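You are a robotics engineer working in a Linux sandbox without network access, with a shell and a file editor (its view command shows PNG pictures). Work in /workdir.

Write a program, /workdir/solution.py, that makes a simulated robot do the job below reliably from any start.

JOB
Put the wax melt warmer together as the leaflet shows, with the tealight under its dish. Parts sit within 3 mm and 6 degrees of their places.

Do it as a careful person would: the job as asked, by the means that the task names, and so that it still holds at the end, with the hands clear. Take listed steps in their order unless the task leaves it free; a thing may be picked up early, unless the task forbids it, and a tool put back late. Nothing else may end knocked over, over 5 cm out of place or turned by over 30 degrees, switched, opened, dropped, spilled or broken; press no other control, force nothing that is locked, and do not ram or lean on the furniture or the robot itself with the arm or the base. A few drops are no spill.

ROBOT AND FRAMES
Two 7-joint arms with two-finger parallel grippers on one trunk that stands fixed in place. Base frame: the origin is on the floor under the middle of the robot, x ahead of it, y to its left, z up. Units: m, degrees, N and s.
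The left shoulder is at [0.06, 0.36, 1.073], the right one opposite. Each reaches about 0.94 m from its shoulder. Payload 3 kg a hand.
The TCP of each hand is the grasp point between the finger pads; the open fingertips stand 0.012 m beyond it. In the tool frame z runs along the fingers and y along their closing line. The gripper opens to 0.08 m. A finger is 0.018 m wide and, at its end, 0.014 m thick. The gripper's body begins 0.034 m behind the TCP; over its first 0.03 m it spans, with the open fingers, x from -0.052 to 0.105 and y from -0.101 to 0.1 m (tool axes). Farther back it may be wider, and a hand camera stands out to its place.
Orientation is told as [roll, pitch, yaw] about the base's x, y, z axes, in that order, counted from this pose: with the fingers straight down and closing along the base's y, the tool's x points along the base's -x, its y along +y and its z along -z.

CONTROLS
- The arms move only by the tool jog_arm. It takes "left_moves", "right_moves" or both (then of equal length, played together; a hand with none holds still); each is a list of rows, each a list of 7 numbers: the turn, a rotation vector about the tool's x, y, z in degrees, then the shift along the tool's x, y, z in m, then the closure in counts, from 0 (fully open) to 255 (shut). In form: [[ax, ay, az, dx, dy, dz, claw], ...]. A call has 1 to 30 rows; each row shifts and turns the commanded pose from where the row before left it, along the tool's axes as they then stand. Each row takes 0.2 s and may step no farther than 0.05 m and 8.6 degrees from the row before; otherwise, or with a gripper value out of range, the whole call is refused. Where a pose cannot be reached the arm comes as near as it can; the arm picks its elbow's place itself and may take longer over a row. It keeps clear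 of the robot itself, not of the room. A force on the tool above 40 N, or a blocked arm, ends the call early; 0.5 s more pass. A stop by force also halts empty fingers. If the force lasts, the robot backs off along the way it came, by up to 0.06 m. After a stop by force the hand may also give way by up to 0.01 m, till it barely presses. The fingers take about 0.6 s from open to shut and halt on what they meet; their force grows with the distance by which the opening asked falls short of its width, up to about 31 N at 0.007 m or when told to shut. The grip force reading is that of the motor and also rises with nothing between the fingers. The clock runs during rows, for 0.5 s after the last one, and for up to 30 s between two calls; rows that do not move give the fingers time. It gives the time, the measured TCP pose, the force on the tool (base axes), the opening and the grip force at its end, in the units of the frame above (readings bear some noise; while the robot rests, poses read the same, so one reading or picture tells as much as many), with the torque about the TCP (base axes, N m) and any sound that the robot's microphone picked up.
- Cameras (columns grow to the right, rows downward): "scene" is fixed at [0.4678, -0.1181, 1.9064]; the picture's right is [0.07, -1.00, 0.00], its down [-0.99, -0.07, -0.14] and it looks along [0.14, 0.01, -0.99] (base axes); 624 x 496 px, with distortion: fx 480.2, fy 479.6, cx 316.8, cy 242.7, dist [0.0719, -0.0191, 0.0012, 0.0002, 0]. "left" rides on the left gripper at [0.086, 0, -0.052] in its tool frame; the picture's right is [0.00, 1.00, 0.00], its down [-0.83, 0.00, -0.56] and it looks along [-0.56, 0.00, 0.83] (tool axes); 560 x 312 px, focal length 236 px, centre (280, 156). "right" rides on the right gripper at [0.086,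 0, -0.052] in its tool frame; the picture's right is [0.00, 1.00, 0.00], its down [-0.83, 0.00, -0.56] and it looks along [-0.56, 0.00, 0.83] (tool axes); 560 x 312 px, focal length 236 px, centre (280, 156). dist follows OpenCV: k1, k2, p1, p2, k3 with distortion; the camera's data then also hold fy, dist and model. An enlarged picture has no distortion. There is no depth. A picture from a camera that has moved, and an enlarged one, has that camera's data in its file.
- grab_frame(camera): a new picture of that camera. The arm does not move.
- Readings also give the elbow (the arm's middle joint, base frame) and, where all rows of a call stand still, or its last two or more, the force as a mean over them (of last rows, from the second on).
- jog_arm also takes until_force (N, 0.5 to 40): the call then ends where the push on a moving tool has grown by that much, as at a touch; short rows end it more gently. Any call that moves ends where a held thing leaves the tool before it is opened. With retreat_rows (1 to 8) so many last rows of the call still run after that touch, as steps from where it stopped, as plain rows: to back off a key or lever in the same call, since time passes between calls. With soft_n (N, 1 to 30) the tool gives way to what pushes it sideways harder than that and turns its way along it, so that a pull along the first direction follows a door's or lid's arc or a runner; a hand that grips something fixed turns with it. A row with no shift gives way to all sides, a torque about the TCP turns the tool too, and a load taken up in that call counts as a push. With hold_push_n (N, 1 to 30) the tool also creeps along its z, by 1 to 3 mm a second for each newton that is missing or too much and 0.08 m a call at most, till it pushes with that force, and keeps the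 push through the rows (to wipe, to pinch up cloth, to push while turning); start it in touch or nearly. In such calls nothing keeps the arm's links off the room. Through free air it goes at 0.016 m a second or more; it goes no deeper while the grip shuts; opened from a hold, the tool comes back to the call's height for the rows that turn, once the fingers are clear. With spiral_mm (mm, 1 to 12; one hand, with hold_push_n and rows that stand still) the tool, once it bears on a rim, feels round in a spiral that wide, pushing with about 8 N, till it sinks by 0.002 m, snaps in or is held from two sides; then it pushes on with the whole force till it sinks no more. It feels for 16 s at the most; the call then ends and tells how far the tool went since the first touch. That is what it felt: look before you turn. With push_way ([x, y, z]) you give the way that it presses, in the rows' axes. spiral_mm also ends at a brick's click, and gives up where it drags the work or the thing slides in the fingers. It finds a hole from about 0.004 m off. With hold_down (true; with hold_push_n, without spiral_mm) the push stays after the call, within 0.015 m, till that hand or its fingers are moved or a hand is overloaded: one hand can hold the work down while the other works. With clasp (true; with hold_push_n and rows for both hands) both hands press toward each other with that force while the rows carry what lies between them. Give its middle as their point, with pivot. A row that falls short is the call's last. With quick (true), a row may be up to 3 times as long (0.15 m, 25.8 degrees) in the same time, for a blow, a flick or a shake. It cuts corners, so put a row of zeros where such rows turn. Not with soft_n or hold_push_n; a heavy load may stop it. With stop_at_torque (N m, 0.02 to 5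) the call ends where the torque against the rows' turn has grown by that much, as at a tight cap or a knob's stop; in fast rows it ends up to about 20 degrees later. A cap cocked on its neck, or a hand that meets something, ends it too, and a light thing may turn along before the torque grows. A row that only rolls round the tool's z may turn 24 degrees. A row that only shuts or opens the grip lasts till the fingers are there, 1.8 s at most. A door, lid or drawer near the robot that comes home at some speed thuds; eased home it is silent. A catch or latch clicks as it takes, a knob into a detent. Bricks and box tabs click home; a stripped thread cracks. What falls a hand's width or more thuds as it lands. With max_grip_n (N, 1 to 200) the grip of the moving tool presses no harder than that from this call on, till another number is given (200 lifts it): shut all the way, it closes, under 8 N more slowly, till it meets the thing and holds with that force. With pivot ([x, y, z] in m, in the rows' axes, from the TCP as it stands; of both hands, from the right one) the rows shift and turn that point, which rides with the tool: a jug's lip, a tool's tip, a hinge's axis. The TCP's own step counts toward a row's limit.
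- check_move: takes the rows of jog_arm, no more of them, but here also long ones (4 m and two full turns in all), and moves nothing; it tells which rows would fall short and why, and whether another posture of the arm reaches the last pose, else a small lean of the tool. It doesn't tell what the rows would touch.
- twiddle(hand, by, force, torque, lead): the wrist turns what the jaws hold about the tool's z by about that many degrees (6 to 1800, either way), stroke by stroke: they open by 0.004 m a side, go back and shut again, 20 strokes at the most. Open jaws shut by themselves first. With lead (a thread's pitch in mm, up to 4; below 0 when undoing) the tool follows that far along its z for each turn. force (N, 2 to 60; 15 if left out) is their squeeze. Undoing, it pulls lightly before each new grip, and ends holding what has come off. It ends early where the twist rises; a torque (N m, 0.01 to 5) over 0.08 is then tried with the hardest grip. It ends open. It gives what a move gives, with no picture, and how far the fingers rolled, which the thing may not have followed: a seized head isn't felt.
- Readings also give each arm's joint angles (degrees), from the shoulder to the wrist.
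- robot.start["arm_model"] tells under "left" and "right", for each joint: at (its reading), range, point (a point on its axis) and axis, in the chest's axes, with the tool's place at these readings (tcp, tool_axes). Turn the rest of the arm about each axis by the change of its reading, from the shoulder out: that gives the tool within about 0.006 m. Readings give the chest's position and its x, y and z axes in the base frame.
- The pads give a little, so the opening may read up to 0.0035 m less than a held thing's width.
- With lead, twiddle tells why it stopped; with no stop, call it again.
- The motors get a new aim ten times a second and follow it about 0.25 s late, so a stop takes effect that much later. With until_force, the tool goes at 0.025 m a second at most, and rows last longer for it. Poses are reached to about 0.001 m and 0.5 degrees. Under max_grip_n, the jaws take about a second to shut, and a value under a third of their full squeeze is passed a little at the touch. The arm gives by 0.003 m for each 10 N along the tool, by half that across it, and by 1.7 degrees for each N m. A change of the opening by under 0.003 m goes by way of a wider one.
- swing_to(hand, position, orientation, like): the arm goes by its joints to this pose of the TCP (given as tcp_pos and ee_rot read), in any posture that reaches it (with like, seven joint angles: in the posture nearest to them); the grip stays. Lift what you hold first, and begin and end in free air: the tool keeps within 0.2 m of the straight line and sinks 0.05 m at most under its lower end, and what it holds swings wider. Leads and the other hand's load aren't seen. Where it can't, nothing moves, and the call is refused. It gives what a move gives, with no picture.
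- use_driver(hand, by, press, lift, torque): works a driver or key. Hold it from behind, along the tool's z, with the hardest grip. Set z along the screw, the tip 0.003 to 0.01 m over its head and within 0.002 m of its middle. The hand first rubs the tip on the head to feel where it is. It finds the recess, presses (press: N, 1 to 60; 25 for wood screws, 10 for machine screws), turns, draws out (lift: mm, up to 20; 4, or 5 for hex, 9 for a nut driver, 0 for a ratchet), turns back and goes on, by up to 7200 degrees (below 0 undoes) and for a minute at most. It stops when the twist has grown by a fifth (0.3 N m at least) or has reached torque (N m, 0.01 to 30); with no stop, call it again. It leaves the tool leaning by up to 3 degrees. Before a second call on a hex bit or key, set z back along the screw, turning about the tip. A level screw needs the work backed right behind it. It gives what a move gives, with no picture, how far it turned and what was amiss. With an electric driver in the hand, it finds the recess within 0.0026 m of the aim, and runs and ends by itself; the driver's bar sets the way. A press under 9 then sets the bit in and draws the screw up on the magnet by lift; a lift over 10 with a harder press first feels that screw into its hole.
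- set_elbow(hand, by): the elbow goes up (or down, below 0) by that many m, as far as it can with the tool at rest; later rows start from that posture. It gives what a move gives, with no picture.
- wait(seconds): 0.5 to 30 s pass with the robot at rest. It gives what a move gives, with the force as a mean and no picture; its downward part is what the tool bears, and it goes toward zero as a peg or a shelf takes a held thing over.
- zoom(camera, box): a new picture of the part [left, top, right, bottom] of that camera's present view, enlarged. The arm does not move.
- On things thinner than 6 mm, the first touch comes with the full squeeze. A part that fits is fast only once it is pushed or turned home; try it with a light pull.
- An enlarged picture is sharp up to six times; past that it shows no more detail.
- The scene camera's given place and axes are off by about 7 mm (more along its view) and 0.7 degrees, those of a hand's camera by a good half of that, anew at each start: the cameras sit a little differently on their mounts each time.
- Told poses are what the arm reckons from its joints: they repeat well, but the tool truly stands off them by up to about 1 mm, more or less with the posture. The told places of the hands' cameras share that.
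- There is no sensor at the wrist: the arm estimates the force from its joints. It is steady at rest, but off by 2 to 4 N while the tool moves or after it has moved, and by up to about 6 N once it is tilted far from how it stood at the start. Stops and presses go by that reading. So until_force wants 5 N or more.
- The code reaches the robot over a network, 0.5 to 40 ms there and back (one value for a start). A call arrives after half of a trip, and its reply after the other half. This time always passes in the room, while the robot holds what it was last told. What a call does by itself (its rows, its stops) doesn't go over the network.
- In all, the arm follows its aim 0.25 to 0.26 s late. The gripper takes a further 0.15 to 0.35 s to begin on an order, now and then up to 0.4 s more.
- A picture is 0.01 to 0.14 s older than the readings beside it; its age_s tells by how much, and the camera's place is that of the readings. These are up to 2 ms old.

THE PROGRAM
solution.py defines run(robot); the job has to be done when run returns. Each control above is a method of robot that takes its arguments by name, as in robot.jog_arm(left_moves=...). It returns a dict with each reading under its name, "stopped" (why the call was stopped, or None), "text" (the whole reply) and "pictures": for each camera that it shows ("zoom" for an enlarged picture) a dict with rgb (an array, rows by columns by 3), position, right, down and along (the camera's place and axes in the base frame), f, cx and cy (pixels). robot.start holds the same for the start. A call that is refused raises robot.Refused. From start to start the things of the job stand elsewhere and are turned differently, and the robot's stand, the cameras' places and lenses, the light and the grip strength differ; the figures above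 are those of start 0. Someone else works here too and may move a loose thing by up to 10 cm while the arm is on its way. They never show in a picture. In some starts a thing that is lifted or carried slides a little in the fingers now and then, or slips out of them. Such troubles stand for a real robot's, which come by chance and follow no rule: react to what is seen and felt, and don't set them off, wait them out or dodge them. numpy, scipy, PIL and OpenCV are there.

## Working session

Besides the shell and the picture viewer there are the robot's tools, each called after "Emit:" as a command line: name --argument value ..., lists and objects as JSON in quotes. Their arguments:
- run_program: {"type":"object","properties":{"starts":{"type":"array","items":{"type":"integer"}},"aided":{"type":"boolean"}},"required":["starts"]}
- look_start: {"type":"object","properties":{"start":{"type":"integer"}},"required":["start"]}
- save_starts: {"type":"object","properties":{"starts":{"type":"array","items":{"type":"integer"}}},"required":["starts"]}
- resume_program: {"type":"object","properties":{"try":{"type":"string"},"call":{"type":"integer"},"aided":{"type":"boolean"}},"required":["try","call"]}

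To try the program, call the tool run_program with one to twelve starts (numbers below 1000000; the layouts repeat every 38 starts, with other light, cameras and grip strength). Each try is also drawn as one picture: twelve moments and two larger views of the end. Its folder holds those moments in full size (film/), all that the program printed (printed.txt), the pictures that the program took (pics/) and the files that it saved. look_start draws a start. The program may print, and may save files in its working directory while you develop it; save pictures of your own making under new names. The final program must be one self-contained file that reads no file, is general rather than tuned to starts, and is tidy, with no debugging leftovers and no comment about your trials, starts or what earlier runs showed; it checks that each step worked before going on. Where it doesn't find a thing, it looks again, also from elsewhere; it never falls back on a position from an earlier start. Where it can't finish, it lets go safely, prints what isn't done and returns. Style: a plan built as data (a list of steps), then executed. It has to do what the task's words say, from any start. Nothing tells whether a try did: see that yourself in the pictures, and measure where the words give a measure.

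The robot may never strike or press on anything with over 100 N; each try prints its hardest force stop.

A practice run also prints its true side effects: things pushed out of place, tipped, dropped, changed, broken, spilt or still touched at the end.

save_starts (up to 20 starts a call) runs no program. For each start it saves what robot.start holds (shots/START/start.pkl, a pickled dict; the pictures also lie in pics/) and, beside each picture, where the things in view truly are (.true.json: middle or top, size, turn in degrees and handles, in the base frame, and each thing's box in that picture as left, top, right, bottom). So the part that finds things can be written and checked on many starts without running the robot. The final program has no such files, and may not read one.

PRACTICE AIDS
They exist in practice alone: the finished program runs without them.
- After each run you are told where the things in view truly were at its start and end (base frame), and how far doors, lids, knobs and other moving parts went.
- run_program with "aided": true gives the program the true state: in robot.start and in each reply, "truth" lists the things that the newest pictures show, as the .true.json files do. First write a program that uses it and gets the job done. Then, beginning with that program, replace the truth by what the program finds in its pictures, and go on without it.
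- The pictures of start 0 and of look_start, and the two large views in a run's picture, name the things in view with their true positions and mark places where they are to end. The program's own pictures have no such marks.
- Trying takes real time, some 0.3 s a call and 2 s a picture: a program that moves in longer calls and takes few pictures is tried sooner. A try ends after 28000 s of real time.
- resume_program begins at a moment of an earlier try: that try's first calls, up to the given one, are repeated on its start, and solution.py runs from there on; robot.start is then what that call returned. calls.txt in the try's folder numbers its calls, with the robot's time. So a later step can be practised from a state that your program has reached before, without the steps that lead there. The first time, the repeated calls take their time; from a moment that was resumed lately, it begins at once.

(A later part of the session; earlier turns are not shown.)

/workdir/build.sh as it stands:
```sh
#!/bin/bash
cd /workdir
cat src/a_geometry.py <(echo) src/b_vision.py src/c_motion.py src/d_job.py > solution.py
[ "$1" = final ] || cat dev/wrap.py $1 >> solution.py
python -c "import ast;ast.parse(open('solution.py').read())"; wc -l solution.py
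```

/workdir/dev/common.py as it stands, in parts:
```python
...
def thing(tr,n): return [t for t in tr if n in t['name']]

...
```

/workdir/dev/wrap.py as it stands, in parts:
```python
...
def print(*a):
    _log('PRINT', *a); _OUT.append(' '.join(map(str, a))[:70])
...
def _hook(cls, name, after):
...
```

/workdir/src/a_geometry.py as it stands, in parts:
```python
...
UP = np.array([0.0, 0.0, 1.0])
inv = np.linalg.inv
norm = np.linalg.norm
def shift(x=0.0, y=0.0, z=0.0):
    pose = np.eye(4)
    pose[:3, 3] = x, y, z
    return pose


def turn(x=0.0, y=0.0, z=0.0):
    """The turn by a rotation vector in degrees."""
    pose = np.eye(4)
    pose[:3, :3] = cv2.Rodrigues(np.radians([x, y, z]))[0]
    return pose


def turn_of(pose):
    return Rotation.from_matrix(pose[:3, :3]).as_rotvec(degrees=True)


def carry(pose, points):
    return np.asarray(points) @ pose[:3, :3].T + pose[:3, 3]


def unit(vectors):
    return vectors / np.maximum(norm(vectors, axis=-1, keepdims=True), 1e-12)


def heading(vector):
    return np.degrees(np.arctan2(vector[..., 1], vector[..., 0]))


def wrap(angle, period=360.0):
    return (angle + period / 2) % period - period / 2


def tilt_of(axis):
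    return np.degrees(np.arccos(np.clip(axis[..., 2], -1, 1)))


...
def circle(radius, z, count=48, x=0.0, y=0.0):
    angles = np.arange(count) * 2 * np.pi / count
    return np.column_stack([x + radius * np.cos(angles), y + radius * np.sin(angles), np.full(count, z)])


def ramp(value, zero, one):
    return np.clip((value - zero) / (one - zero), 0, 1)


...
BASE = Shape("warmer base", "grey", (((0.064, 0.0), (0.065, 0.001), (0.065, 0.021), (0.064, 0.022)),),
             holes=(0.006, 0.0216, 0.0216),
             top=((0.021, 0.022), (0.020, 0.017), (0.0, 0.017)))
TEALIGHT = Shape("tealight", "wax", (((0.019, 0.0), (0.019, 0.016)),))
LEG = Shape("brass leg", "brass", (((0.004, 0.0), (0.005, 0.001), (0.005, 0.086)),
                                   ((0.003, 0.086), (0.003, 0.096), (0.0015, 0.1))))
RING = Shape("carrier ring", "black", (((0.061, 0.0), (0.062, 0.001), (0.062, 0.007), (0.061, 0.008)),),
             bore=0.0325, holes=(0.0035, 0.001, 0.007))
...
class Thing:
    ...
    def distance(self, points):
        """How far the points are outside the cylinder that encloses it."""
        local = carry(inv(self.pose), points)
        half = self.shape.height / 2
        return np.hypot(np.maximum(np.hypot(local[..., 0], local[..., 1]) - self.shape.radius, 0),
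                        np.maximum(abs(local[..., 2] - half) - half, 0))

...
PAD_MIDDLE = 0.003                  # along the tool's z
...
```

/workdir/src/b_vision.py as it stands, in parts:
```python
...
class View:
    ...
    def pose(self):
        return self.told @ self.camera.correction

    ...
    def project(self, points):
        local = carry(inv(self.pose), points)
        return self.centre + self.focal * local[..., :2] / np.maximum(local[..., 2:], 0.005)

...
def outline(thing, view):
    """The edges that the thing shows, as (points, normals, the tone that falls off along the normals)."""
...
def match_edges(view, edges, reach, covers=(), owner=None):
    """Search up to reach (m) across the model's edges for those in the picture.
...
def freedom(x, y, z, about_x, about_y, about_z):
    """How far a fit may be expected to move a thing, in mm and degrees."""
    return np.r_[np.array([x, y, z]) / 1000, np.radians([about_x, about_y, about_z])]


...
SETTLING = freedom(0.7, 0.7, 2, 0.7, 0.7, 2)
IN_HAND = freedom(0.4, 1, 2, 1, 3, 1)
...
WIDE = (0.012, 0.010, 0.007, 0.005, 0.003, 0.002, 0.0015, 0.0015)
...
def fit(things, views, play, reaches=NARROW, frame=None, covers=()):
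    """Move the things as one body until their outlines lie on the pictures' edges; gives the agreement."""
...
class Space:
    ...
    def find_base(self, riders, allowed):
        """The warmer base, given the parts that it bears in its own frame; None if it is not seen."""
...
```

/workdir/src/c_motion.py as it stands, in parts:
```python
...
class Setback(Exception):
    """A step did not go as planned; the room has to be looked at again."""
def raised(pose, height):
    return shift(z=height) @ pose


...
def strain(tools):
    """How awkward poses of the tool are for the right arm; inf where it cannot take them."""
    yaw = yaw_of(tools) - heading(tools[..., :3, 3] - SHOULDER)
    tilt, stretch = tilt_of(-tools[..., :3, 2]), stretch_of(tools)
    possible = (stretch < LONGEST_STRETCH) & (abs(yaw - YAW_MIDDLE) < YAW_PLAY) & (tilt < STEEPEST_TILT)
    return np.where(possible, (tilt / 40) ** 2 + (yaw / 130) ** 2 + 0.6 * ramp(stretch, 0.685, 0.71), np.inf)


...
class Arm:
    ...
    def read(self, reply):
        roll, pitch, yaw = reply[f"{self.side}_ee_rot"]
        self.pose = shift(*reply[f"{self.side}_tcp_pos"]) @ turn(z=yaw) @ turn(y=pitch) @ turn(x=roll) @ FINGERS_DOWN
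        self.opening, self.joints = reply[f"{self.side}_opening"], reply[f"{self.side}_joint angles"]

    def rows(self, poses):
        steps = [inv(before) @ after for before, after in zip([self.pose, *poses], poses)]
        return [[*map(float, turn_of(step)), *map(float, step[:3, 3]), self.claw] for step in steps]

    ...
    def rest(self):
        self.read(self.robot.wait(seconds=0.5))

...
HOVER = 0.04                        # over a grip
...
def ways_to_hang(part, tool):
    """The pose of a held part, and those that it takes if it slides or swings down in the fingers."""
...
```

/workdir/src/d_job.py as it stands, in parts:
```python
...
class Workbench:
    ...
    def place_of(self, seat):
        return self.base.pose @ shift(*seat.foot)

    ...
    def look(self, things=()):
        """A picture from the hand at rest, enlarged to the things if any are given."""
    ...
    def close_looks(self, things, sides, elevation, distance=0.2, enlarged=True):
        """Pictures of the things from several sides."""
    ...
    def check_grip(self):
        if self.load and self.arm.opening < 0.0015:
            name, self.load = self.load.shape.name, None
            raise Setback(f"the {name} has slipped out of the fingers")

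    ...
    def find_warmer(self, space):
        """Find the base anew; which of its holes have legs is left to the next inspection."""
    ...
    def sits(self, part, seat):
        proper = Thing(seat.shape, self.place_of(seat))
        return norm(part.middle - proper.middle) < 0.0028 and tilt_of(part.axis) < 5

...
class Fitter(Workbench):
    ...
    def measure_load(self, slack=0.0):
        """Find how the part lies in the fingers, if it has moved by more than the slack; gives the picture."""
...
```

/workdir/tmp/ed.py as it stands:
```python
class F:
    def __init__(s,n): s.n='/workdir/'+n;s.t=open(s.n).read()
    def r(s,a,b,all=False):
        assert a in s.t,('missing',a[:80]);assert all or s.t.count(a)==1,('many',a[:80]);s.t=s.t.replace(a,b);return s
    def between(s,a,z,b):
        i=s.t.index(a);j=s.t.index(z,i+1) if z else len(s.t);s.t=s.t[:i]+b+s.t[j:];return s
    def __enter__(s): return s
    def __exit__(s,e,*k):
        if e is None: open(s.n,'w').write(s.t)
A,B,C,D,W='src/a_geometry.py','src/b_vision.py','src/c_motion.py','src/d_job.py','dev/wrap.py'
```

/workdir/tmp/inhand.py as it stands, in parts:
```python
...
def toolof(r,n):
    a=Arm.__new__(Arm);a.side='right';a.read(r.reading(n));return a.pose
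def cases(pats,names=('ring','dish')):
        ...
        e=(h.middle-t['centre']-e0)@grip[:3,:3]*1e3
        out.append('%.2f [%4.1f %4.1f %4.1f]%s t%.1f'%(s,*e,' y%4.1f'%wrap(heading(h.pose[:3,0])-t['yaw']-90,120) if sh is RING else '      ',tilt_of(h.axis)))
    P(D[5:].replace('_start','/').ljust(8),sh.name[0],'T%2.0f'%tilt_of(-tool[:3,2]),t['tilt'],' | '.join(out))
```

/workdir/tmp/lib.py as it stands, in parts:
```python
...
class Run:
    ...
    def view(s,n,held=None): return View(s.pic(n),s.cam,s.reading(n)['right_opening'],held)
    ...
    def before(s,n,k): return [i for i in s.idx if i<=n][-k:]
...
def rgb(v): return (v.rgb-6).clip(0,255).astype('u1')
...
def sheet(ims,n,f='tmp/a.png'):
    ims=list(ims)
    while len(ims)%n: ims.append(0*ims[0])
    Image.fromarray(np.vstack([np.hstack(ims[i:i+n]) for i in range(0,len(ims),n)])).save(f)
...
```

View /workdir/tmp/a.png

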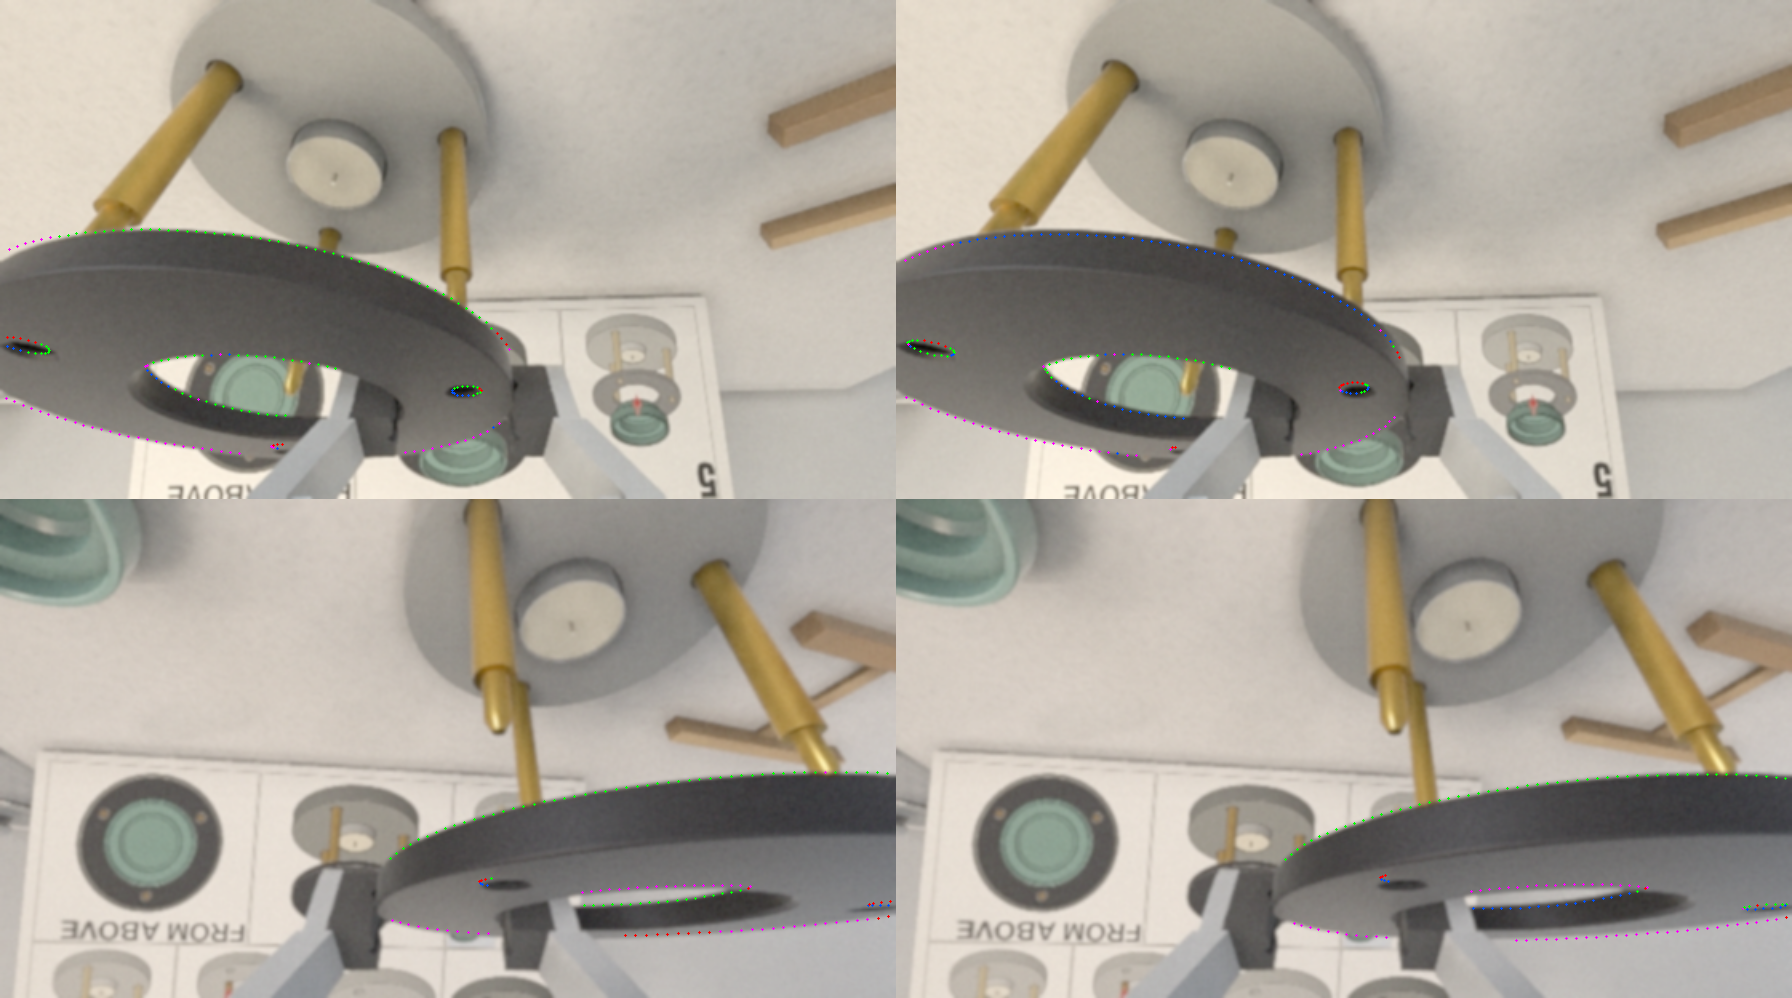

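```bash
cd /workdir && cat > tmp/e.py <<'E'
from ed import *
with F(B) as f:
    f.r('''                "grey": ramp''','''                "dark": ramp(light, 0.90, 0.25) * plain,
                "grey": ramp''')
    f.r('''{BASE: "shade", TEALIGHT: None}''','''{BASE: "shade", RING: "dark", TEALIGHT: None}''')
    f.r('''        own = [edge for edge in edges if edge[2] == thing.shape.tone]''','''        own = [edge for edge in edges if edge[2] not in (None, "shade")]''')
E
python tmp/e.py; ./build.sh; cat > tmp/x.py <<'E'
from inhand import *
E=[]
for D,r,sh,load,m,t,e0,pics in cases(['010_*','018_*'],['ring']):
    tool=toolof(r,m);out=[]
    grip=shift(*carry(tool,UP*PAD_MIDDLE))@turn(z=heading(tool[:3,1])-90)
    for play,frame in ((IN_HAND,tool),(freedom(.3,1,.3,1,1,5),grip),(freedom(.15,1,.15,.5,.3,5),grip)):
        h=Thing(sh,tool@load);v=r.view(m,h)
        s=fit([h],[v],play,WIDE,frame)
        e=(h.middle-t['centre']-e0)@grip[:3,:3]*1e3
        out.append('%.2f [%4.1f %4.1f %4.1f]%s t%.1f'%(s,*e,' y%4.1f'%wrap(heading(h.pose[:3,0])-t['yaw']-90,120) if sh is RING else '      ',tilt_of(h.axis)))
    P(D[5:].replace('_start','/').ljust(8),'T%2.0f'%tilt_of(-tool[:3,2]),t['tilt'],' | '.join(out))
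E
python tmp/x.py; tmp/lg 018_start105 "measure_load|foot|pick|PRINT|examine|choose" 170 | grep -A12 "^ *2[67][0-9]" | sed -n 1,12p; tmp/lg 018_start106 "measure_load|foot|pick|PRINT|examine|choose" 170 | grep -B5 -A3 "cannot"
```

```text
1562 solution.py
010/0    T 0 0 0.98 [-0.6  0.2  0.4] y 0.4 t0.5 | 0.98 [-0.4  0.1  0.2] y 0.4 t0.4 | 0.99 [-0.3  0.0 -0.0] y 0.4 t0.4
010/10   T16 0 0.87 [-2.7  1.9  0.8] y-1.1 t0.9 | 0.87 [-1.5  1.3  0.2] y-0.2 t0.3 | 0.85 [-0.9  0.8 -0.1] y 0.6 t0.0
010/12   T16 0 0.95 [-1.5 -0.8  1.0] y 0.7 t1.0 | 0.95 [-0.5 -0.5  0.5] y 0.1 t0.5 | 0.94 [ 0.1 -0.2  0.1] y-0.7 t0.1
010/24   T 0 1 0.87 [-0.2 -0.7 -0.5] y 0.1 t0.5 | 0.86 [-0.1 -0.7 -0.5] y 0.0 t0.4 | 0.86 [-0.1 -0.8 -0.6] y-0.2 t0.4
018/101  T 1 0 0.97 [ 0.1  0.1  0.3] y 0.0 t0.3 | 0.97 [ 0.2  0.1  0.2] y-0.1 t0.3 | 0.97 [ 0.2  0.1  0.2] y-0.3 t0.3
018/102  T 0 1 0.94 [-0.6 -0.0  0.5] y-1.7 t0.9 | 0.95 [-0.5  0.0  0.6] y-2.6 t0.8 | 0.95 [-0.5  0.1  0.8] y-3.4 t0.9
018/103  T 0 1 0.91 [ 0.1  0.9  0.5] y-0.9 t1.1 | 0.71 [-0.7 -0.2  3.3] y-0.4 t4.4 | 0.55 [-1.5 -1.8  4.3] y 0.7 t3.2
018/104  T 8 1 0.98 [-0.0 -0.5  0.7] y 0.6 t0.6 | 0.98 [ 0.3 -0.4  0.5] y 0.4 t0.5 | 0.98 [ 0.4 -0.3  0.4] y 0.4 t0.4
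018/105  T 0 0 0.90 [-0.4 -0.1  0.6] y 0.1 t0.3 | 0.89 [-0.3 -0.2  0.3] y-0.2 t0.6 | 0.91 [-0.2 -0.3  0.2] y 0.0 t0.4
018/106  T 0 0 0.86 [-0.3  1.0  1.1] y-0.1 t0.5 | 0.86 [-0.2  0.9  0.9] y-0.1 t0.5 | 0.87 [ 0.0  0.7  0.7] y 0.3 t0.4
018/2    T 0 0 0.97 [-0.8  0.4  0.3] y-0.3 t0.3 | 0.97 [-0.8  0.4  0.3] y-0.4 t0.4 | 0.97 [-0.7  0.3  0.3] y-0.5 t0.3
018/9    T24 1 0.95 [-3.7 -0.1  0.5] y 2.9 t1.2 | 0.94 [-2.0  0.3  0.0] y 1.6 t0.9 | 0.95 [-0.2  0.7 -0.4] y-0.5 t0.5
273 401.6 examine dish@[794 -486 925] t0.5/0 e[0.5 -0.6 -0.5] | d0.87 d0.58 d0.89 d0.89 d0.89
274 401.6 choose [802.5 -448.2 943.1] yaw-13 tilt0 s0.666 -> [657.8 -216.6 1026.9] yaw10 tilt0 s0.551 | 
287 416.1 pick dish@[794 -486 925] t0.5/0 e[0.8 -1.3 -0.5] off[-0.2 -0.5 -0.1] open 0.005 | d0.84 d0.79
288 419.4 PRINT Setback: stopped in row 10 (right hand): the held thing left the tool; the commanded pose is now the measured one
290 421.3 measure_load log error AttributeError("'NoneType' object has no attribute 'shape'")
290 421.3 PRINT Setback: the melt dish has slipped out of the fingers
334 496.9 examine dish@[795 -483 925] t0.5/0 e[-0.5 -0.4 -0.6] | d0.88 d0.61 d0.88 d0.89 d0.87
335 496.9 choose [805.1 -446.4 943. ] yaw-16 tilt1 s0.668 -> [658.2 -216.7 1027.1] yaw9 tilt0 s0.551 | 
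347 511.3 pick dish@[795 -484 925] t0.5/0 e[-0.4 -0.9 -0.6] off[-0.4 0.4 0.5] open 0.005 | d0.86 d0.83
350 517.5 measure_load dish@[794 -484 1053] t0.6/0 e[0.2 -1.3 -0.4] slid [0. 0. 0.] [-0. 0. -0.] TRUE slid [0.7 0.2 0.2 -1. ] | d0.90 d0.91 d0.52 d0.03 d0.00 d0.00 d0.01 
353 523.7 measure_load dish@[666 -253 1048] t0.3/1 e[0.5 -1.2 -1. ] slid [0.1 0.2 -0. ] [-0.3 -0.1 0.1] TRUE slid [0.5 0.5 -0.4 -0.5] | d0.81 d0.77 d0.51 d0.42 d0.01 d0.0
357 531.3 lower [658.3 -216.8 1027.7] yaw9 tilt0 s0.551 foot [-0.1 -0.5 84.4] | 
235 341.1 lower [696.6 -240. 1014.1] yaw29 tilt1 s0.576 foot [0.2 0.2 92.7] | 
252 366.1 examine dish@[721 -432 926] t0.9/0 e[-0.4 0.1 -0.1] | d0.85 d0.57 d0.85 d0.82 d0.89
253 366.1 choose [718.4 -470.3 943.6] yaw-3 tilt1 s0.588 -> [717. -317.7 1028.2] yaw-2 tilt0 s0.593 | 
266 380.5 pick dish@[721 -432 926] t0.9/0 e[-0. 0.5 -0.1] off[0.1 -0.5 0.1] open 0.0044 | d0.91 d0.89
269 385.9 measure_load dish@[721 -434 1056] t5.3/0 e[-1.3 -1.7 3.1] slid [-0.1 -2.2 -3.2] [5. -1.5 -0.3] TRUE slid [-1.3 0. 0. -1.9] | d0.95 d0.99 d0.64 d0.39 d0.00 d0.00
269 385.9 PRINT Setback: the melt dish cannot be set down as it is held
272 388.0 measure_load dish@[721 -434 1056] t5.3/0 e[-1.3 -1.7 3.1] slid [0. 0. 0.] [-0. -0. 0.] TRUE slid [-1.3 0. 0. -1.9] | d0.99 d0.72 d0.58 d0.38 d0.00 d0.00 d0.00 d
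274 393.4 lower [599.7 -433.7 942.5] yaw-7 tilt6 s0.470 foot [-123.1 -107.7 4.8] | 
307 444.5 examine dish@[604 -394 926] t1.1/0 e[0.5 -0.1 0.2] | d0.86 d0.54 d0.86 d0.88 d0.85
```

```bash
cd /workdir && cat > tmp/x.py <<'E'
from inhand import *
ims=[]
ST=freedom(.15,1,.15,.5,.3,5);LO=freedom(.4,1,3,1.5,3,5)
for D,r,sh,load,m,t,e0,pics in cases(['010_*','018_*'],['dish']):
    tool=toolof(r,m);out=[]
    grip=shift(*carry(tool,UP*PAD_MIDDLE))@turn(z=heading(tool[:3,1])-90)
    W=ways_to_hang(Thing(sh,tool@load),tool)
    for play,pose in ((ST,W[0]),(LO,W[0]),(LO,W[1])):
        h=Thing(sh,pose);v=r.view(m,h)
        s=fit([h],[v],play,WIDE,grip)
        e=(h.middle-t['centre']-e0)@grip[:3,:3]*1e3
        out.append('%.2f [%4.1f %4.1f %4.1f] t%.1f'%(s,*e,tilt_of(h.axis)))
        if play is ST and D[-3:] in('106','101'):
            im=(255*(rgb(v)/255)**.6).astype('u1');rows=match_edges(v,outline(h,v),.0015,(),h)
            for (u,w),mm,s in zip(v.project(rows[:,:3]),rows[:,6],rows[:,7]): cv2.circle(im,(int((u+.5)),int((w+.5))),1,(255,0,255) if np.isnan(mm) else (0,255,0) if abs(mm)<.0005 else (255,0,0) if mm>0 else (0,80,255),-1)
            ims.append(im)
    P(D[5:].replace('_start','/').ljust(8),'T%2.0f'%tilt_of(-tool[:3,2]),t['tilt'],' | '.join(out))
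sheet(ims,2)
E
python tmp/x.py
```

```text
010/0    T 0 0 0.88 [-0.3 -0.0  0.6] t0.3 | 0.86 [-0.7 -0.5  1.3] t0.8 | 0.84 [-2.0 -1.9  3.5] t3.7
010/10   T 8 1 0.79 [ 1.3  0.3 -0.2] t0.5 | 0.75 [ 0.9  0.1  0.2] t1.4 | 0.68 [-0.7 -2.1  2.9] t6.2
010/12   T 8 0 0.78 [ 1.0  0.3  0.0] t0.2 | 0.78 [ 1.1  0.2 -0.1] t0.4 | 0.78 [-0.9  2.6  2.8] t4.1
010/24   T 8 1 0.93 [ 1.1  0.5  0.2] t0.6 | 0.94 [ 0.8  0.3  0.5] t0.7 | 0.90 [-1.2 -1.9  3.1] t3.9
018/101  T 0 0 0.65 [-0.6 -0.9  0.1] t0.5 | 0.68 [-1.1 -0.3  0.9] t0.5 | 0.62 [-1.9  1.7  3.2] t4.9
018/102  T 0 0 0.86 [ 0.2  0.5  0.3] t0.1 | 0.84 [ 0.2  0.5  0.4] t0.4 | 0.80 [-1.2 -1.7  3.2] t4.0
018/103  T 0 0 0.83 [ 1.1 -0.9  0.5] t0.6 | 0.82 [ 1.2 -1.3  0.1] t0.7 | 0.81 [-0.3  1.2  3.3] t4.2
018/104  T 0 1 0.83 [ 0.3  0.3  0.1] t0.2 | 0.83 [ 0.0 -0.2  0.6] t0.8 | 0.84 [-1.7 -2.4  3.5] t4.2
018/106  T 1 0 0.95 [ 0.4  0.1 -0.2] t1.0 | 0.97 [ 0.3 -0.1  0.1] t1.1 | 0.99 [-1.1 -2.0  2.8] t4.4
018/2    T 0 1 0.80 [-0.4  0.2 -0.3] t0.5 | 0.82 [-0.7 -0.3  0.3] t0.5 | 0.78 [-2.1 -2.0  2.7] t3.6
018/9    T 8 1 0.82 [ 1.0  0.2  0.6] t0.3 | 0.88 [ 1.0  0.1  0.7] t0.3 | 0.62 [-0.5 -2.4  3.3] t5.9
```

View /workdir/tmp/a.png

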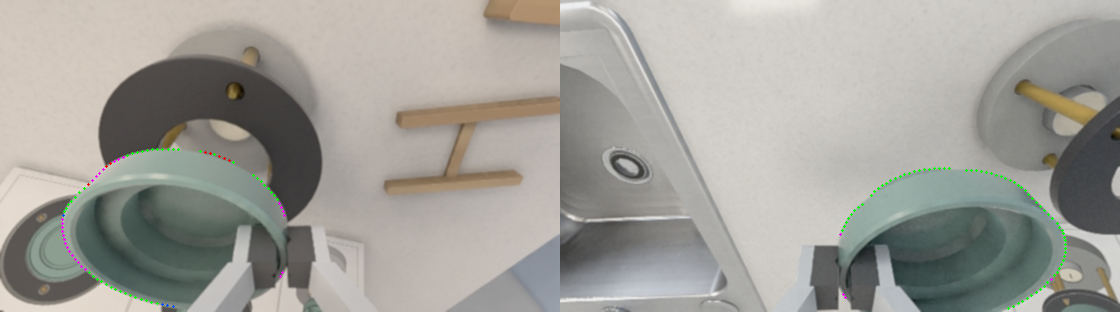

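```bash
cd /workdir && cat > tmp/e.py <<'E'
from ed import *
with F(B) as f:
    f.r('''IN_HAND = freedom(0.4, 1, 2, 1, 3, 1)
''','''HELD_FAST = freedom(0.15, 1, 0.15, 0.5, 0.4, 5)
HELD_LOOSELY = freedom(0.4, 1, 3, 1, 3, 5)
''')
with F(C) as f:
    f.between('def ways_to_hang','def spun','''def ways_to_hang(part, grip):
    """How a part may hang from a grip, as (pose, play, doubt): as it was, slid down, or swung down."""
    ways = [(part.pose, HELD_FAST, 0.0)]
    ways += [(raised(part.pose, -slide), HELD_LOOSELY, 0.04) for slide in np.arange(0, 0.4 * part.shape.height, 0.007)]
    hinge = np.cross(UP, part.middle - grip)
    for angle in range(9, 91, 9) if norm(hinge) > 0.008 else ():
        ways.append((shift(*grip) @ turn(*unit(hinge) * angle) @ shift(*-grip) @ part.pose, HELD_LOOSELY, 0.15))
    return ways


''')
    f.r('''            costs.append(0.4 * rank + 0.3 * grade + 3 * abs(down[:, 1]) + strain(moved) / 2
                         + strain(raised(moved, HOVER)) / 2)''','''            costs.append(0.4 * rank + 0.3 * grade + askew + (strain(moved) + strain(raised(moved, HOVER))) / 2)''')
    f.r('''        corner = np.column_stack([np.clip(2''','''        askew = 3 * abs(down[:, 1]) + 2 * bool(hold.offset) * np.maximum(down[:, 0], 0)   # a low camera sees little
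        corner = np.column_stack([np.clip(2''')
with F(D) as f:
    f.between('''        view, found = self.look(), []''','''        score, view.held.pose''','''        view, found = self.look(), []
        grip = carry(self.arm.pose, UP * PAD_MIDDLE)
        frame = shift(*grip) @ turn(z=heading(self.arm.pose[:3, 1]) - 90)
        for view.held.pose, play, doubt in ways_to_hang(view.held, grip):
            found.append((fit([view.held], [view], play, WIDE, frame) - doubt, view.held.pose))
''')
    f.r('''            self.arm.rest()
            self.check_grip()
            if self.arm.pose[2, 3] < sunk:
''','''            self.arm.rest()
            self.check_grip()
            if self.arm.pose[2, 3] < sunk and (shape is not RING or tilt_of(self.measure_load().held.axis) < 4):
''')
    f.between('    def find_warmer','    def follow_warmer','''    def find_warmer(self, space, seats):
        """Find the base anew; which of its holes have legs is left to the next inspection."""
        riders = [Thing(seat.shape, shift(*seat.foot)) for seat in seats if seat.shape is not LEG]
        base = space.find_base(riders, self.before_leaflet)
        if base is None:
            raise Setback("the warmer base is not to be seen")
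        self.base = base
        self.seated = {seat: Thing(seat.shape, self.place_of(seat)) for seat in self.seated if seat.shape is not LEG}

''')
    f.r("self.find_warmer(space)","self.find_warmer(space, seats)",True)
    f.r("views = self.close_looks([self.base, *parts], (-42, 42), 31 if roofed else 46)","views = self.close_looks([self.base, *parts], *(((-45, 0, 45), 31) if roofed else ((-42, 42), 46)))")
    f.between('''        before, self.seated = self.seated, {}''','''    def sits''','''        before, self.seated = self.seated, {}
        for seat in reversed(seats):
            part = Thing(seat.shape, self.place_of(seat))
            same = [thing for thing in covers if thing.shape is seat.shape and part.distance(thing.middle) < 0.005]
            others = [thing for thing in covers if thing not in same]
            bears_ring = seat.shape is LEG and any(upper.shape is RING for upper in self.seated)
            if bears_ring or fit([part], views, SETTLING, covers=others) > 0.45 and self.sits(part, seat):
                self.seated[seat] = part
                self.loose = [thing for thing in self.loose if thing not in same]
            elif seat in before:
                self.loose.append(before[seat])
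        for seat in before.keys() - self.seated.keys():
            raise Setback(f"the {seat.shape.name} does not sit in its place")

''')
with F(W) as f:
    f.r("_hook(Fitter, 'measure_load', lambda s, r, *a: _cmp","_hook(Fitter, 'measure_load', lambda s, r, *a: s.load and _cmp")
    f.r("(s.load.middle - m) * 1e3, turn_of(s.load.pose @ inv(b))","(s.load.middle - m) * 1e3, ''")
    f.r("[:200] or 'ok'","[:130] or 'ok'")
E
python tmp/e.py; ./build.sh; cat > tmp/sum.py <<'E'
import sys,glob,re
for D in sorted(sum((glob.glob('/workdir/runs/%s_*'%p) for p in sys.argv[1:]),[])):
    try: L=open(D+'/log.txt').read().split('\n')
    except: continue
    out=[];lows={}
    for l in L:
        w=l.split()
        if len(w)<3: continue
        if w[2]=='pick': cur=w[4].split('@')[0];k=(w[0],cur);slid=0
        if w[2]=='lower' and 'foot' in l: lows.setdefault(k,[]).append(re.findall(r'(-?[\d.]+) *\] \|',l)[0])
        if 'MOVED' in l: out.append(w[0]+' moved '+w[5])
        if w[2]=='follow_warmer': out.append(w[0]+' follow')
        if w[2]=='text:': out.append(w[0]+' '+' '.join(w[3:])[:40])
        if w[2]=='stopped:' and 'as much' not in l and 'left the' not in l: out.append(w[0]+' '+' '.join(w[8:])[:50])
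        if w[2]=='PRINT': out.append(w[0]+' '+' '.join(w[4:])[:60].replace('the ',''))
        if 'Traceback' in l: out.append('CRASH')
        m=re.search(r'TRUE slid \[(.*?)\]',l)
        if m and w[2]=='measure_load':
            v=[float(x) for x in m.group(1).split()];d=sum(x*x for x in v[:3])**.5
            if d>slid+4: out.append('%s SLID %s %.0f'%(w[0],cur,d));slid=d
    out+=['%s %s lowers %s'%(*k,','.join(v)) for k,v in lows.items() if len(v)>1]
    print(D.split('/')[-1],L[-2].split()[1],'; '.join(out)[:600])
E
```

```text
1566 solution.py
```

Emit:
run_program --starts '[107,108,109,110,111,112,113,114,115,116,117,118]' --aided true

```text
start 107: the program ran to its end; ended at 408 s after 284 calls; force stops 0; side effects: none; picture: runs/019_start107/film.png
truly, at the start (base frame, m): warmer base middle [0.711, -0.213, 0.921], turned 11.0 degrees; white tealight middle [0.581, -0.255, 0.921], turned -63.0 degrees; brass leg middle [0.548, 0.02, 0.964], turned -86.0 degrees; brass leg middle [0.552, -0.03, 0.964], turned -86.0 degrees; brass leg middle [0.555, -0.08, 0.964], turned -86.0 degrees; carrier ring middle [0.665, -0.014, 0.928], turned -91.0 degrees; melt dish middle [0.71, -0.436, 0.926], turned 146.0 degrees; leg rack middle [0.552, -0.03, 0.923], turned -86.0 degrees; ring rest middle [0.665, -0.014, 0.917], turned -91.0 degrees
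truly, at the end (base frame, m): warmer base middle [0.711, -0.213, 0.921], turned 11.0 degrees; white tealight middle [0.712, -0.213, 0.937], turned -65.0 degrees; brass leg middle [0.702, -0.164, 0.966], turned -107.0 degrees; brass leg middle [0.673, -0.245, 0.966], turned -135.0 degrees; brass leg middle [0.758, -0.229, 0.966], turned -126.0 degrees; carrier ring middle [0.711, -0.213, 1.006], turned -109.0 degrees; melt dish middle [0.711, -0.212, 1.01], turned 165.0 degrees; leg rack middle [0.552, -0.03, 0.923], turned -86.0 degrees
truly, parts that move: sink unit cupboard door turns from 0 (shut) to 94 (open) degrees: 0 at the start, 0 to 0 on the way, 0 at the end
ok

start 108: the program ran to its end; ended at 506 s after 342 calls; force stops 0; side effects: none; picture: runs/019_start108/film.png
truly, at the start (base frame, m): warmer base middle [0.66, -0.265, 0.921], turned 105.0 degrees; white tealight middle [0.54, -0.215, 0.921], turned -161.0 degrees; brass leg middle [0.56, 0.008, 0.964], turned -87.0 degrees; brass leg middle [0.563, -0.041, 0.964], turned -87.0 degrees; brass leg middle [0.565, -0.091, 0.964], turned -87.0 degrees; carrier ring middle [0.708, -0.052, 0.928], turned -98.0 degrees; melt dish middle [0.622, -0.44, 0.926], turned -10.0 degrees; leg rack middle [0.563, -0.041, 0.923], turned -87.0 degrees; ring rest middle [0.708, -0.052, 0.917], turned -98.0 degrees
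truly, at the end (base frame, m): warmer base middle [0.66, -0.265, 0.921], turned 105.0 degrees; white tealight middle [0.661, -0.265, 0.937], turned -175.0 degrees; brass leg middle [0.673, -0.216, 0.966], turned -134.0 degrees; brass leg middle [0.612, -0.278, 0.966], turned -129.0 degrees; brass leg middle [0.696, -0.3, 0.966], turned -137.0 degrees; carrier ring middle [0.66, -0.264, 1.006], turned -135.0 degrees; melt dish middle [0.66, -0.265, 1.01], turned 10.0 degrees; leg rack middle [0.563, -0.041, 0.923], turned -87.0 degrees
truly, parts that move: sink unit cupboard door turns from 0 (shut) to 94 (open) degrees: 0 at the start, 0 to 0 on the way, 0 at the end
Setback: stopped in row 9 (right hand): the held thing left the tool;  | brass leg has slipped out of the fingers

start 109: the program ran to its end; ended at 473 s after 251 calls; force stops 0; side effects: none; picture: runs/019_start109/film.png
truly, at the start (base frame, m): warmer base middle [0.695, -0.253, 0.921], turned 177.0 degrees; white tealight middle [0.573, -0.413, 0.921], turned -176.0 degrees; brass leg middle [0.567, -0.106, 0.964], turned -89.0 degrees; brass leg middle [0.567, -0.156, 0.964], turned -89.0 degrees; brass leg middle [0.568, -0.206, 0.964], turned -89.0 degrees; carrier ring middle [0.746, -0.045, 0.928], turned -81.0 degrees; melt dish middle [0.675, -0.449, 0.926], turned 90.0 degrees; leg rack middle [0.567, -0.156, 0.923], turned -89.0 degrees; ring rest middle [0.746, -0.045, 0.917], turned -81.0 degrees
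truly, at the end (base frame, m): warmer base middle [0.695, -0.253, 0.921], turned 177.0 degrees; white tealight middle [0.573, -0.413, 0.921], turned -176.0 degrees; brass leg middle [0.567, -0.106, 0.964], turned -89.0 degrees; brass leg middle [0.567, -0.156, 0.964], turned -89.0 degrees; brass leg middle [0.568, -0.206, 0.964], turned -89.0 degrees; carrier ring middle [0.746, -0.045, 0.928], turned -81.0 degrees; melt dish middle [0.675, -0.449, 0.926], turned 90.0 degrees; leg rack middle [0.567, -0.156, 0.923], turned -89.0 degrees
pictures of the warmer base do not agree | warmer base is not to be seen | warmer base is not to be seen | warmer base is not to b

start 110: the program ran to its end; ended at 398 s after 278 calls; force stops 0; side effects: none; picture: runs/019_start110/film.png
truly, at the start (base frame, m): warmer base middle [0.756, -0.278, 0.921], turned -153.0 degrees; white tealight middle [0.624, -0.243, 0.921], turned 83.0 degrees; brass leg middle [0.59, -0.026, 0.964], turned -81.0 degrees; brass leg middle [0.599, -0.075, 0.964], turned -81.0 degrees; brass leg middle [0.607, -0.124, 0.964], turned -81.0 degrees; carrier ring middle [0.737, -0.008, 0.928], turned -80.0 degrees; melt dish middle [0.753, -0.48, 0.926], turned -116.0 degrees; ring rest middle [0.737, -0.008, 0.917], turned -80.0 degrees; leg rack middle [0.599, -0.075, 0.923], turned -81.0 degrees
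truly, at the end (base frame, m): warmer base middle [0.756, -0.278, 0.921], turned -153.0 degrees; white tealight middle [0.756, -0.277, 0.937], turned 66.0 degrees; brass leg middle [0.706, -0.275, 0.966], turned -97.0 degrees; brass leg middle [0.783, -0.236, 0.966], turned -98.0 degrees; brass leg middle [0.778, -0.322, 0.966], turned -142.0 degrees; carrier ring middle [0.756, -0.277, 1.006], turned -153.0 degrees; melt dish middle [0.756, -0.277, 1.01], turned -87.0 degrees; leg rack middle [0.599, -0.075, 0.923], turned -81.0 degrees
truly, parts that move: sink unit cupboard door turns from 0 (shut) to 94 (open) degrees: 0 at the start, 0 to 0 on the way, 0 at the end
ok

start 111: the program ran to its end; ended at 401 s after 282 calls; force stops 0; side effects: none; picture: runs/019_start111/film.png
truly, at the start (base frame, m): warmer base middle [0.582, -0.24, 0.921], turned 174.0 degrees; white tealight middle [0.707, -0.256, 0.921], turned 14.0 degrees; brass leg middle [0.573, 0.022, 0.964], turned -102.0 degrees; brass leg middle [0.562, -0.027, 0.964], turned -102.0 degrees; brass leg middle [0.552, -0.076, 0.964], turned -102.0 degrees; carrier ring middle [0.733, -0.015, 0.928], turned -72.0 degrees; melt dish middle [0.609, -0.442, 0.926], turned -125.0 degrees; leg rack middle [0.562, -0.027, 0.923], turned -102.0 degrees; ring rest middle [0.733, -0.015, 0.917], turned -72.0 degrees
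truly, at the end (base frame, m): warmer base middle [0.582, -0.24, 0.921], turned 174.0 degrees; white tealight middle [0.582, -0.24, 0.937], turned 17.0 degrees; brass leg middle [0.542, -0.21, 0.966], turned -153.0 degrees; brass leg middle [0.628, -0.22, 0.966], turned -134.0 degrees; brass leg middle [0.577, -0.29, 0.966], turned -143.0 degrees; carrier ring middle [0.582, -0.24, 1.006], turned -67.0 degrees; melt dish middle [0.583, -0.24, 1.01], turned -107.0 degrees; leg rack middle [0.562, -0.027, 0.923], turned -102.0 degrees
truly, parts that move: sink unit cupboard door turns from 0 (shut) to 94 (open) degrees: 0 at the start, 0 to 0 on the way, 0 at the end
ok

start 112: the program ran to its end; ended at 498 s after 326 calls; force stops 0; side effects: none; picture: runs/019_start112/film.png
truly, at the start (base frame, m): warmer base middle [0.675, -0.357, 0.921], turned 175.0 degrees; white tealight middle [0.64, -0.518, 0.921], turned 36.0 degrees; brass leg middle [0.58, -0.056, 0.964], turned -92.0 degrees; brass leg middle [0.578, -0.106, 0.964], turned -92.0 degrees; brass leg middle [0.577, -0.156, 0.964], turned -92.0 degrees; carrier ring middle [0.792, -0.039, 0.928], turned -81.0 degrees; melt dish middle [0.744, -0.192, 0.926], turned -80.0 degrees; leg rack middle [0.578, -0.106, 0.923], turned -92.0 degrees; ring rest middle [0.792, -0.039, 0.917], turned -81.0 degrees
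truly, at the end (base frame, m): warmer base middle [0.675, -0.357, 0.921], turned 175.0 degrees; white tealight middle [0.675, -0.356, 0.937], turned 45.0 degrees; brass leg middle [0.634, -0.328, 0.966], turned -127.0 degrees; brass leg middle [0.72, -0.335, 0.966], turned -143.0 degrees; brass leg middle [0.671, -0.406, 0.966], turned -135.0 degrees; carrier ring middle [0.675, -0.357, 1.006], turned -65.0 degrees; melt dish middle [0.675, -0.356, 1.01], turned -90.0 degrees; leg rack middle [0.578, -0.106, 0.923], turned -92.0 degrees
tealight is no longer where it was

start 113: the program ran to its end; ended at 411 s after 286 calls; force stops 0; side effects: none; picture: runs/019_start113/film.png
truly, at the start (base frame, m): warmer base middle [0.681, -0.235, 0.921], turned 89.0 degrees; white tealight middle [0.532, -0.224, 0.921], turned -142.0 degrees; brass leg middle [0.579, -0.009, 0.964], turned -103.0 degrees; brass leg middle [0.567, -0.058, 0.964], turned -103.0 degrees; brass leg middle [0.556, -0.107, 0.964], turned -103.0 degrees; carrier ring middle [0.693, -0.046, 0.928], turned -91.0 degrees; melt dish middle [0.639, -0.423, 0.926], turned -160.0 degrees; leg rack middle [0.567, -0.058, 0.923], turned -103.0 degrees; ring rest middle [0.693, -0.046, 0.917], turned -91.0 degrees
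truly, at the end (base frame, m): warmer base middle [0.681, -0.235, 0.921], turned 89.0 degrees; white tealight middle [0.681, -0.235, 0.937], turned -143.0 degrees; brass leg middle [0.706, -0.192, 0.966], turned -101.0 degrees; brass leg middle [0.631, -0.234, 0.966], turned -138.0 degrees; brass leg middle [0.705, -0.278, 0.966], turned -134.0 degrees; carrier ring middle [0.681, -0.235, 1.006], turned -150.0 degrees; melt dish middle [0.68, -0.236, 1.01], turned -144.0 degrees; leg rack middle [0.567, -0.058, 0.923], turned -103.0 degrees
truly, parts that move: sink unit cupboard door turns from 0 (shut) to 94 (open) degrees: 0 at the start, 0 to 0 on the way, 0 at the end
ok

start 114: the program ran to its end; ended at 824 s after 513 calls; force stops 0; side effects: none; picture: runs/019_start114/film.png
truly, at the start (base frame, m): warmer base middle [0.644, -0.267, 0.921], turned 93.0 degrees; white tealight middle [0.76, -0.221, 0.921], turned 165.0 degrees; brass leg middle [0.534, -0.026, 0.964], turned -92.0 degrees; brass leg middle [0.532, -0.076, 0.964], turned -92.0 degrees; brass leg middle [0.531, -0.126, 0.964], turned -92.0 degrees; carrier ring middle [0.721, -0.018, 0.928], turned -87.0 degrees; melt dish middle [0.581, -0.438, 0.926], turned -38.0 degrees; leg rack middle [0.532, -0.076, 0.923], turned -92.0 degrees; ring rest middle [0.721, -0.018, 0.917], turned -87.0 degrees
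truly, at the end (base frame, m): warmer base middle [0.644, -0.267, 0.921], turned 93.0 degrees; white tealight middle [0.644, -0.267, 0.937], turned 160.0 degrees; brass leg middle [0.667, -0.223, 0.966], turned -121.0 degrees; brass leg middle [0.594, -0.27, 0.966], turned -119.0 degrees; brass leg middle [0.672, -0.309, 0.966], turned -130.0 degrees; carrier ring middle [0.644, -0.267, 1.006], turned -146.0 degrees; melt dish middle [0.644, -0.267, 1.01], turned -23.0 degrees; leg rack middle [0.532, -0.076, 0.923], turned -92.0 degrees
fingers met something on their way to the carrier ring | fingers met something on their way to the carrier ring | Setback: stopped

start 115: the program ran to its end; ended at 504 s after 348 calls; force stops 0; side effects: none; picture: runs/019_start115/film.png
truly, at the start (base frame, m): warmer base middle [0.677, -0.272, 0.921], turned -95.0 degrees; white tealight middle [0.552, -0.319, 0.921], turned -167.0 degrees; brass leg middle [0.564, 0.005, 0.964], turned -108.0 degrees; brass leg middle [0.549, -0.043, 0.964], turned -108.0 degrees; brass leg middle [0.534, -0.091, 0.964], turned -108.0 degrees; carrier ring middle [0.767, -0.077, 0.928], turned -95.0 degrees; melt dish middle [0.657, -0.424, 0.926], turned -180.0 degrees; leg rack middle [0.549, -0.043, 0.923], turned -108.0 degrees; ring rest middle [0.767, -0.077, 0.917], turned -95.0 degrees
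truly, at the end (base frame, m): warmer base middle [0.677, -0.272, 0.921], turned -95.0 degrees; white tealight middle [0.677, -0.272, 0.937], turned -166.0 degrees; brass leg middle [0.656, -0.227, 0.966], turned -118.0 degrees; brass leg middle [0.727, -0.276, 0.966], turned -126.0 degrees; brass leg middle [0.648, -0.312, 0.966], turned -146.0 degrees; carrier ring middle [0.677, -0.272, 1.006], turned -95.0 degrees; melt dish middle [0.677, -0.271, 1.01], turned 100.0 degrees; leg rack middle [0.549, -0.043, 0.923], turned -108.0 degrees
Setback: stopped in row 11 (right hand): the held thing left the tool; | melt dish has slipped out of the fingers

start 116: the program ran to its end; ended at 428 s after 290 calls; force stops 0; side effects: none; picture: runs/019_start116/film.png
truly, at the start (base frame, m): warmer base middle [0.68, -0.277, 0.921], turned -82.0 degrees; white tealight middle [0.75, -0.398, 0.921], turned -58.0 degrees; brass leg middle [0.542, 0.025, 0.964], turned -88.0 degrees; brass leg middle [0.544, -0.025, 0.964], turned -88.0 degrees; brass leg middle [0.545, -0.075, 0.964], turned -88.0 degrees; carrier ring middle [0.745, -0.08, 0.928], turned -86.0 degrees; melt dish middle [0.6, -0.433, 0.926], turned 53.0 degrees; leg rack middle [0.544, -0.025, 0.923], turned -88.0 degrees; ring rest middle [0.745, -0.08, 0.917], turned -86.0 degrees
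truly, at the end (base frame, m): warmer base middle [0.68, -0.277, 0.921], turned -82.0 degrees; white tealight middle [0.679, -0.277, 0.937], turned -60.0 degrees; brass leg middle [0.649, -0.237, 0.966], turned -98.0 degrees; brass leg middle [0.73, -0.271, 0.966], turned -133.0 degrees; brass leg middle [0.661, -0.323, 0.966], turned -135.0 degrees; carrier ring middle [0.68, -0.277, 1.006], turned -83.0 degrees; melt dish middle [0.679, -0.276, 1.01], turned 65.0 degrees; leg rack middle [0.544, -0.025, 0.923], turned -88.0 degrees
ok

start 117: the program ran to its end; ended at 409 s after 278 calls; force stops 0; side effects: none; picture: runs/019_start117/film.png
truly, at the start (base frame, m): warmer base middle [0.715, -0.283, 0.921], turned 99.0 degrees; white tealight middle [0.546, -0.385, 0.921], turned 50.0 degrees; brass leg middle [0.575, 0.034, 0.964], turned -97.0 degrees; brass leg middle [0.569, -0.015, 0.964], turned -97.0 degrees; brass leg middle [0.563, -0.065, 0.964], turned -97.0 degrees; carrier ring middle [0.723, -0.052, 0.928], turned -87.0 degrees; melt dish middle [0.573, -0.192, 0.926], turned 103.0 degrees; leg rack middle [0.569, -0.015, 0.923], turned -97.0 degrees; ring rest middle [0.723, -0.052, 0.917], turned -87.0 degrees
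truly, at the end (base frame, m): warmer base middle [0.715, -0.283, 0.921], turned 99.0 degrees; white tealight middle [0.716, -0.283, 0.937], turned 53.0 degrees; brass leg middle [0.734, -0.236, 0.966], turned -100.0 degrees; brass leg middle [0.666, -0.29, 0.966], turned -135.0 degrees; brass leg middle [0.747, -0.322, 0.966], turned -136.0 degrees; carrier ring middle [0.716, -0.283, 1.006], turned -142.0 degrees; melt dish middle [0.715, -0.282, 1.01], turned 88.0 degrees; leg rack middle [0.569, -0.015, 0.923], turned -97.0 degrees
truly, parts that move: sink unit cupboard door turns from 0 (shut) to 94 (open) degrees: 0 at the start, 0 to 0 on the way, 0 at the end
ok

start 118: the program ran to its end; ended at 410 s after 280 calls; force stops 0; side effects: none; picture: runs/019_start118/film.png
truly, at the start (base frame, m): warmer base middle [0.807, -0.277, 0.921], turned 35.0 degrees; white tealight middle [0.73, -0.428, 0.921], turned 150.0 degrees; brass leg middle [0.662, -0.012, 0.964], turned -86.0 degrees; brass leg middle [0.666, -0.061, 0.964], turned -86.0 degrees; brass leg middle [0.669, -0.111, 0.964], turned -86.0 degrees; carrier ring middle [0.795, -0.001, 0.928], turned -104.0 degrees; melt dish middle [0.644, -0.305, 0.926], turned -78.0 degrees; leg rack middle [0.666, -0.061, 0.923], turned -86.0 degrees
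truly, at the end (base frame, m): warmer base middle [0.807, -0.277, 0.921], turned 35.0 degrees; white tealight middle [0.806, -0.278, 0.937], turned 160.0 degrees; brass leg middle [0.778, -0.236, 0.966], turned -154.0 degrees; brass leg middle [0.857, -0.273, 0.966], turned -119.0 degrees; brass leg middle [0.785, -0.322, 0.966], turned -139.0 degrees; carrier ring middle [0.807, -0.277, 1.006], turned -85.0 degrees; melt dish middle [0.807, -0.277, 1.01], turned -86.0 degrees; leg rack middle [0.666, -0.061, 0.923], turned -86.0 degrees
ok
```

```bash
cd /workdir && python tmp/sum.py 019
```

```text
019_start107 401.5 
019_start108 499.9 93 stopped in row 9 (right hand): held thing left tool;; 95 brass leg has slipped out of fingers; 273 moved rest
019_start109 472.5 25 pictures of warmer base do not agree; 53 warmer base is not to be seen; 82 warmer base is not to be seen; 109 warmer base is not to be seen; 138 warmer base is not to be seen; 165 warmer base is not to be seen; 194 warmer base is not to be seen; 221 warmer base is not to be seen; 250 warmer base is not to be seen; 251 done: put tealight into base's recess; 251 done: stand first leg in base; 251 done: stand second leg in base; 251 done: stand third leg in base; 251 done: lay carrier ring on legs' pins; 251 done: set melt dish into ring
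019_start110 392.7 
019_start111 395.6 
019_start112 491.7 43 moved tealight; 43 tealight is no longer where it was
019_start113 406.0 
019_start114 818.3 176 SLID leg 33; 210 fingers met something on their way to carrier ring; 253 fingers met something on their way to carrier ring; 315 stopped in row 12 (right hand): held thing left tool; 321 carrier ring has slipped out of fingers; 330 moved ring; 382 stopped in row 11 (right hand): held thing left tool; 388 carrier ring has slipped out of fingers
019_start115 497.7 259 stopped in row 11 (right hand): held thing left tool; 261 melt dish has slipped out of fingers; 267 moved dish
019_start116 421.6 173 leg lowers 20.,6.
019_start117 403.3 
019_start118 404.6 
```

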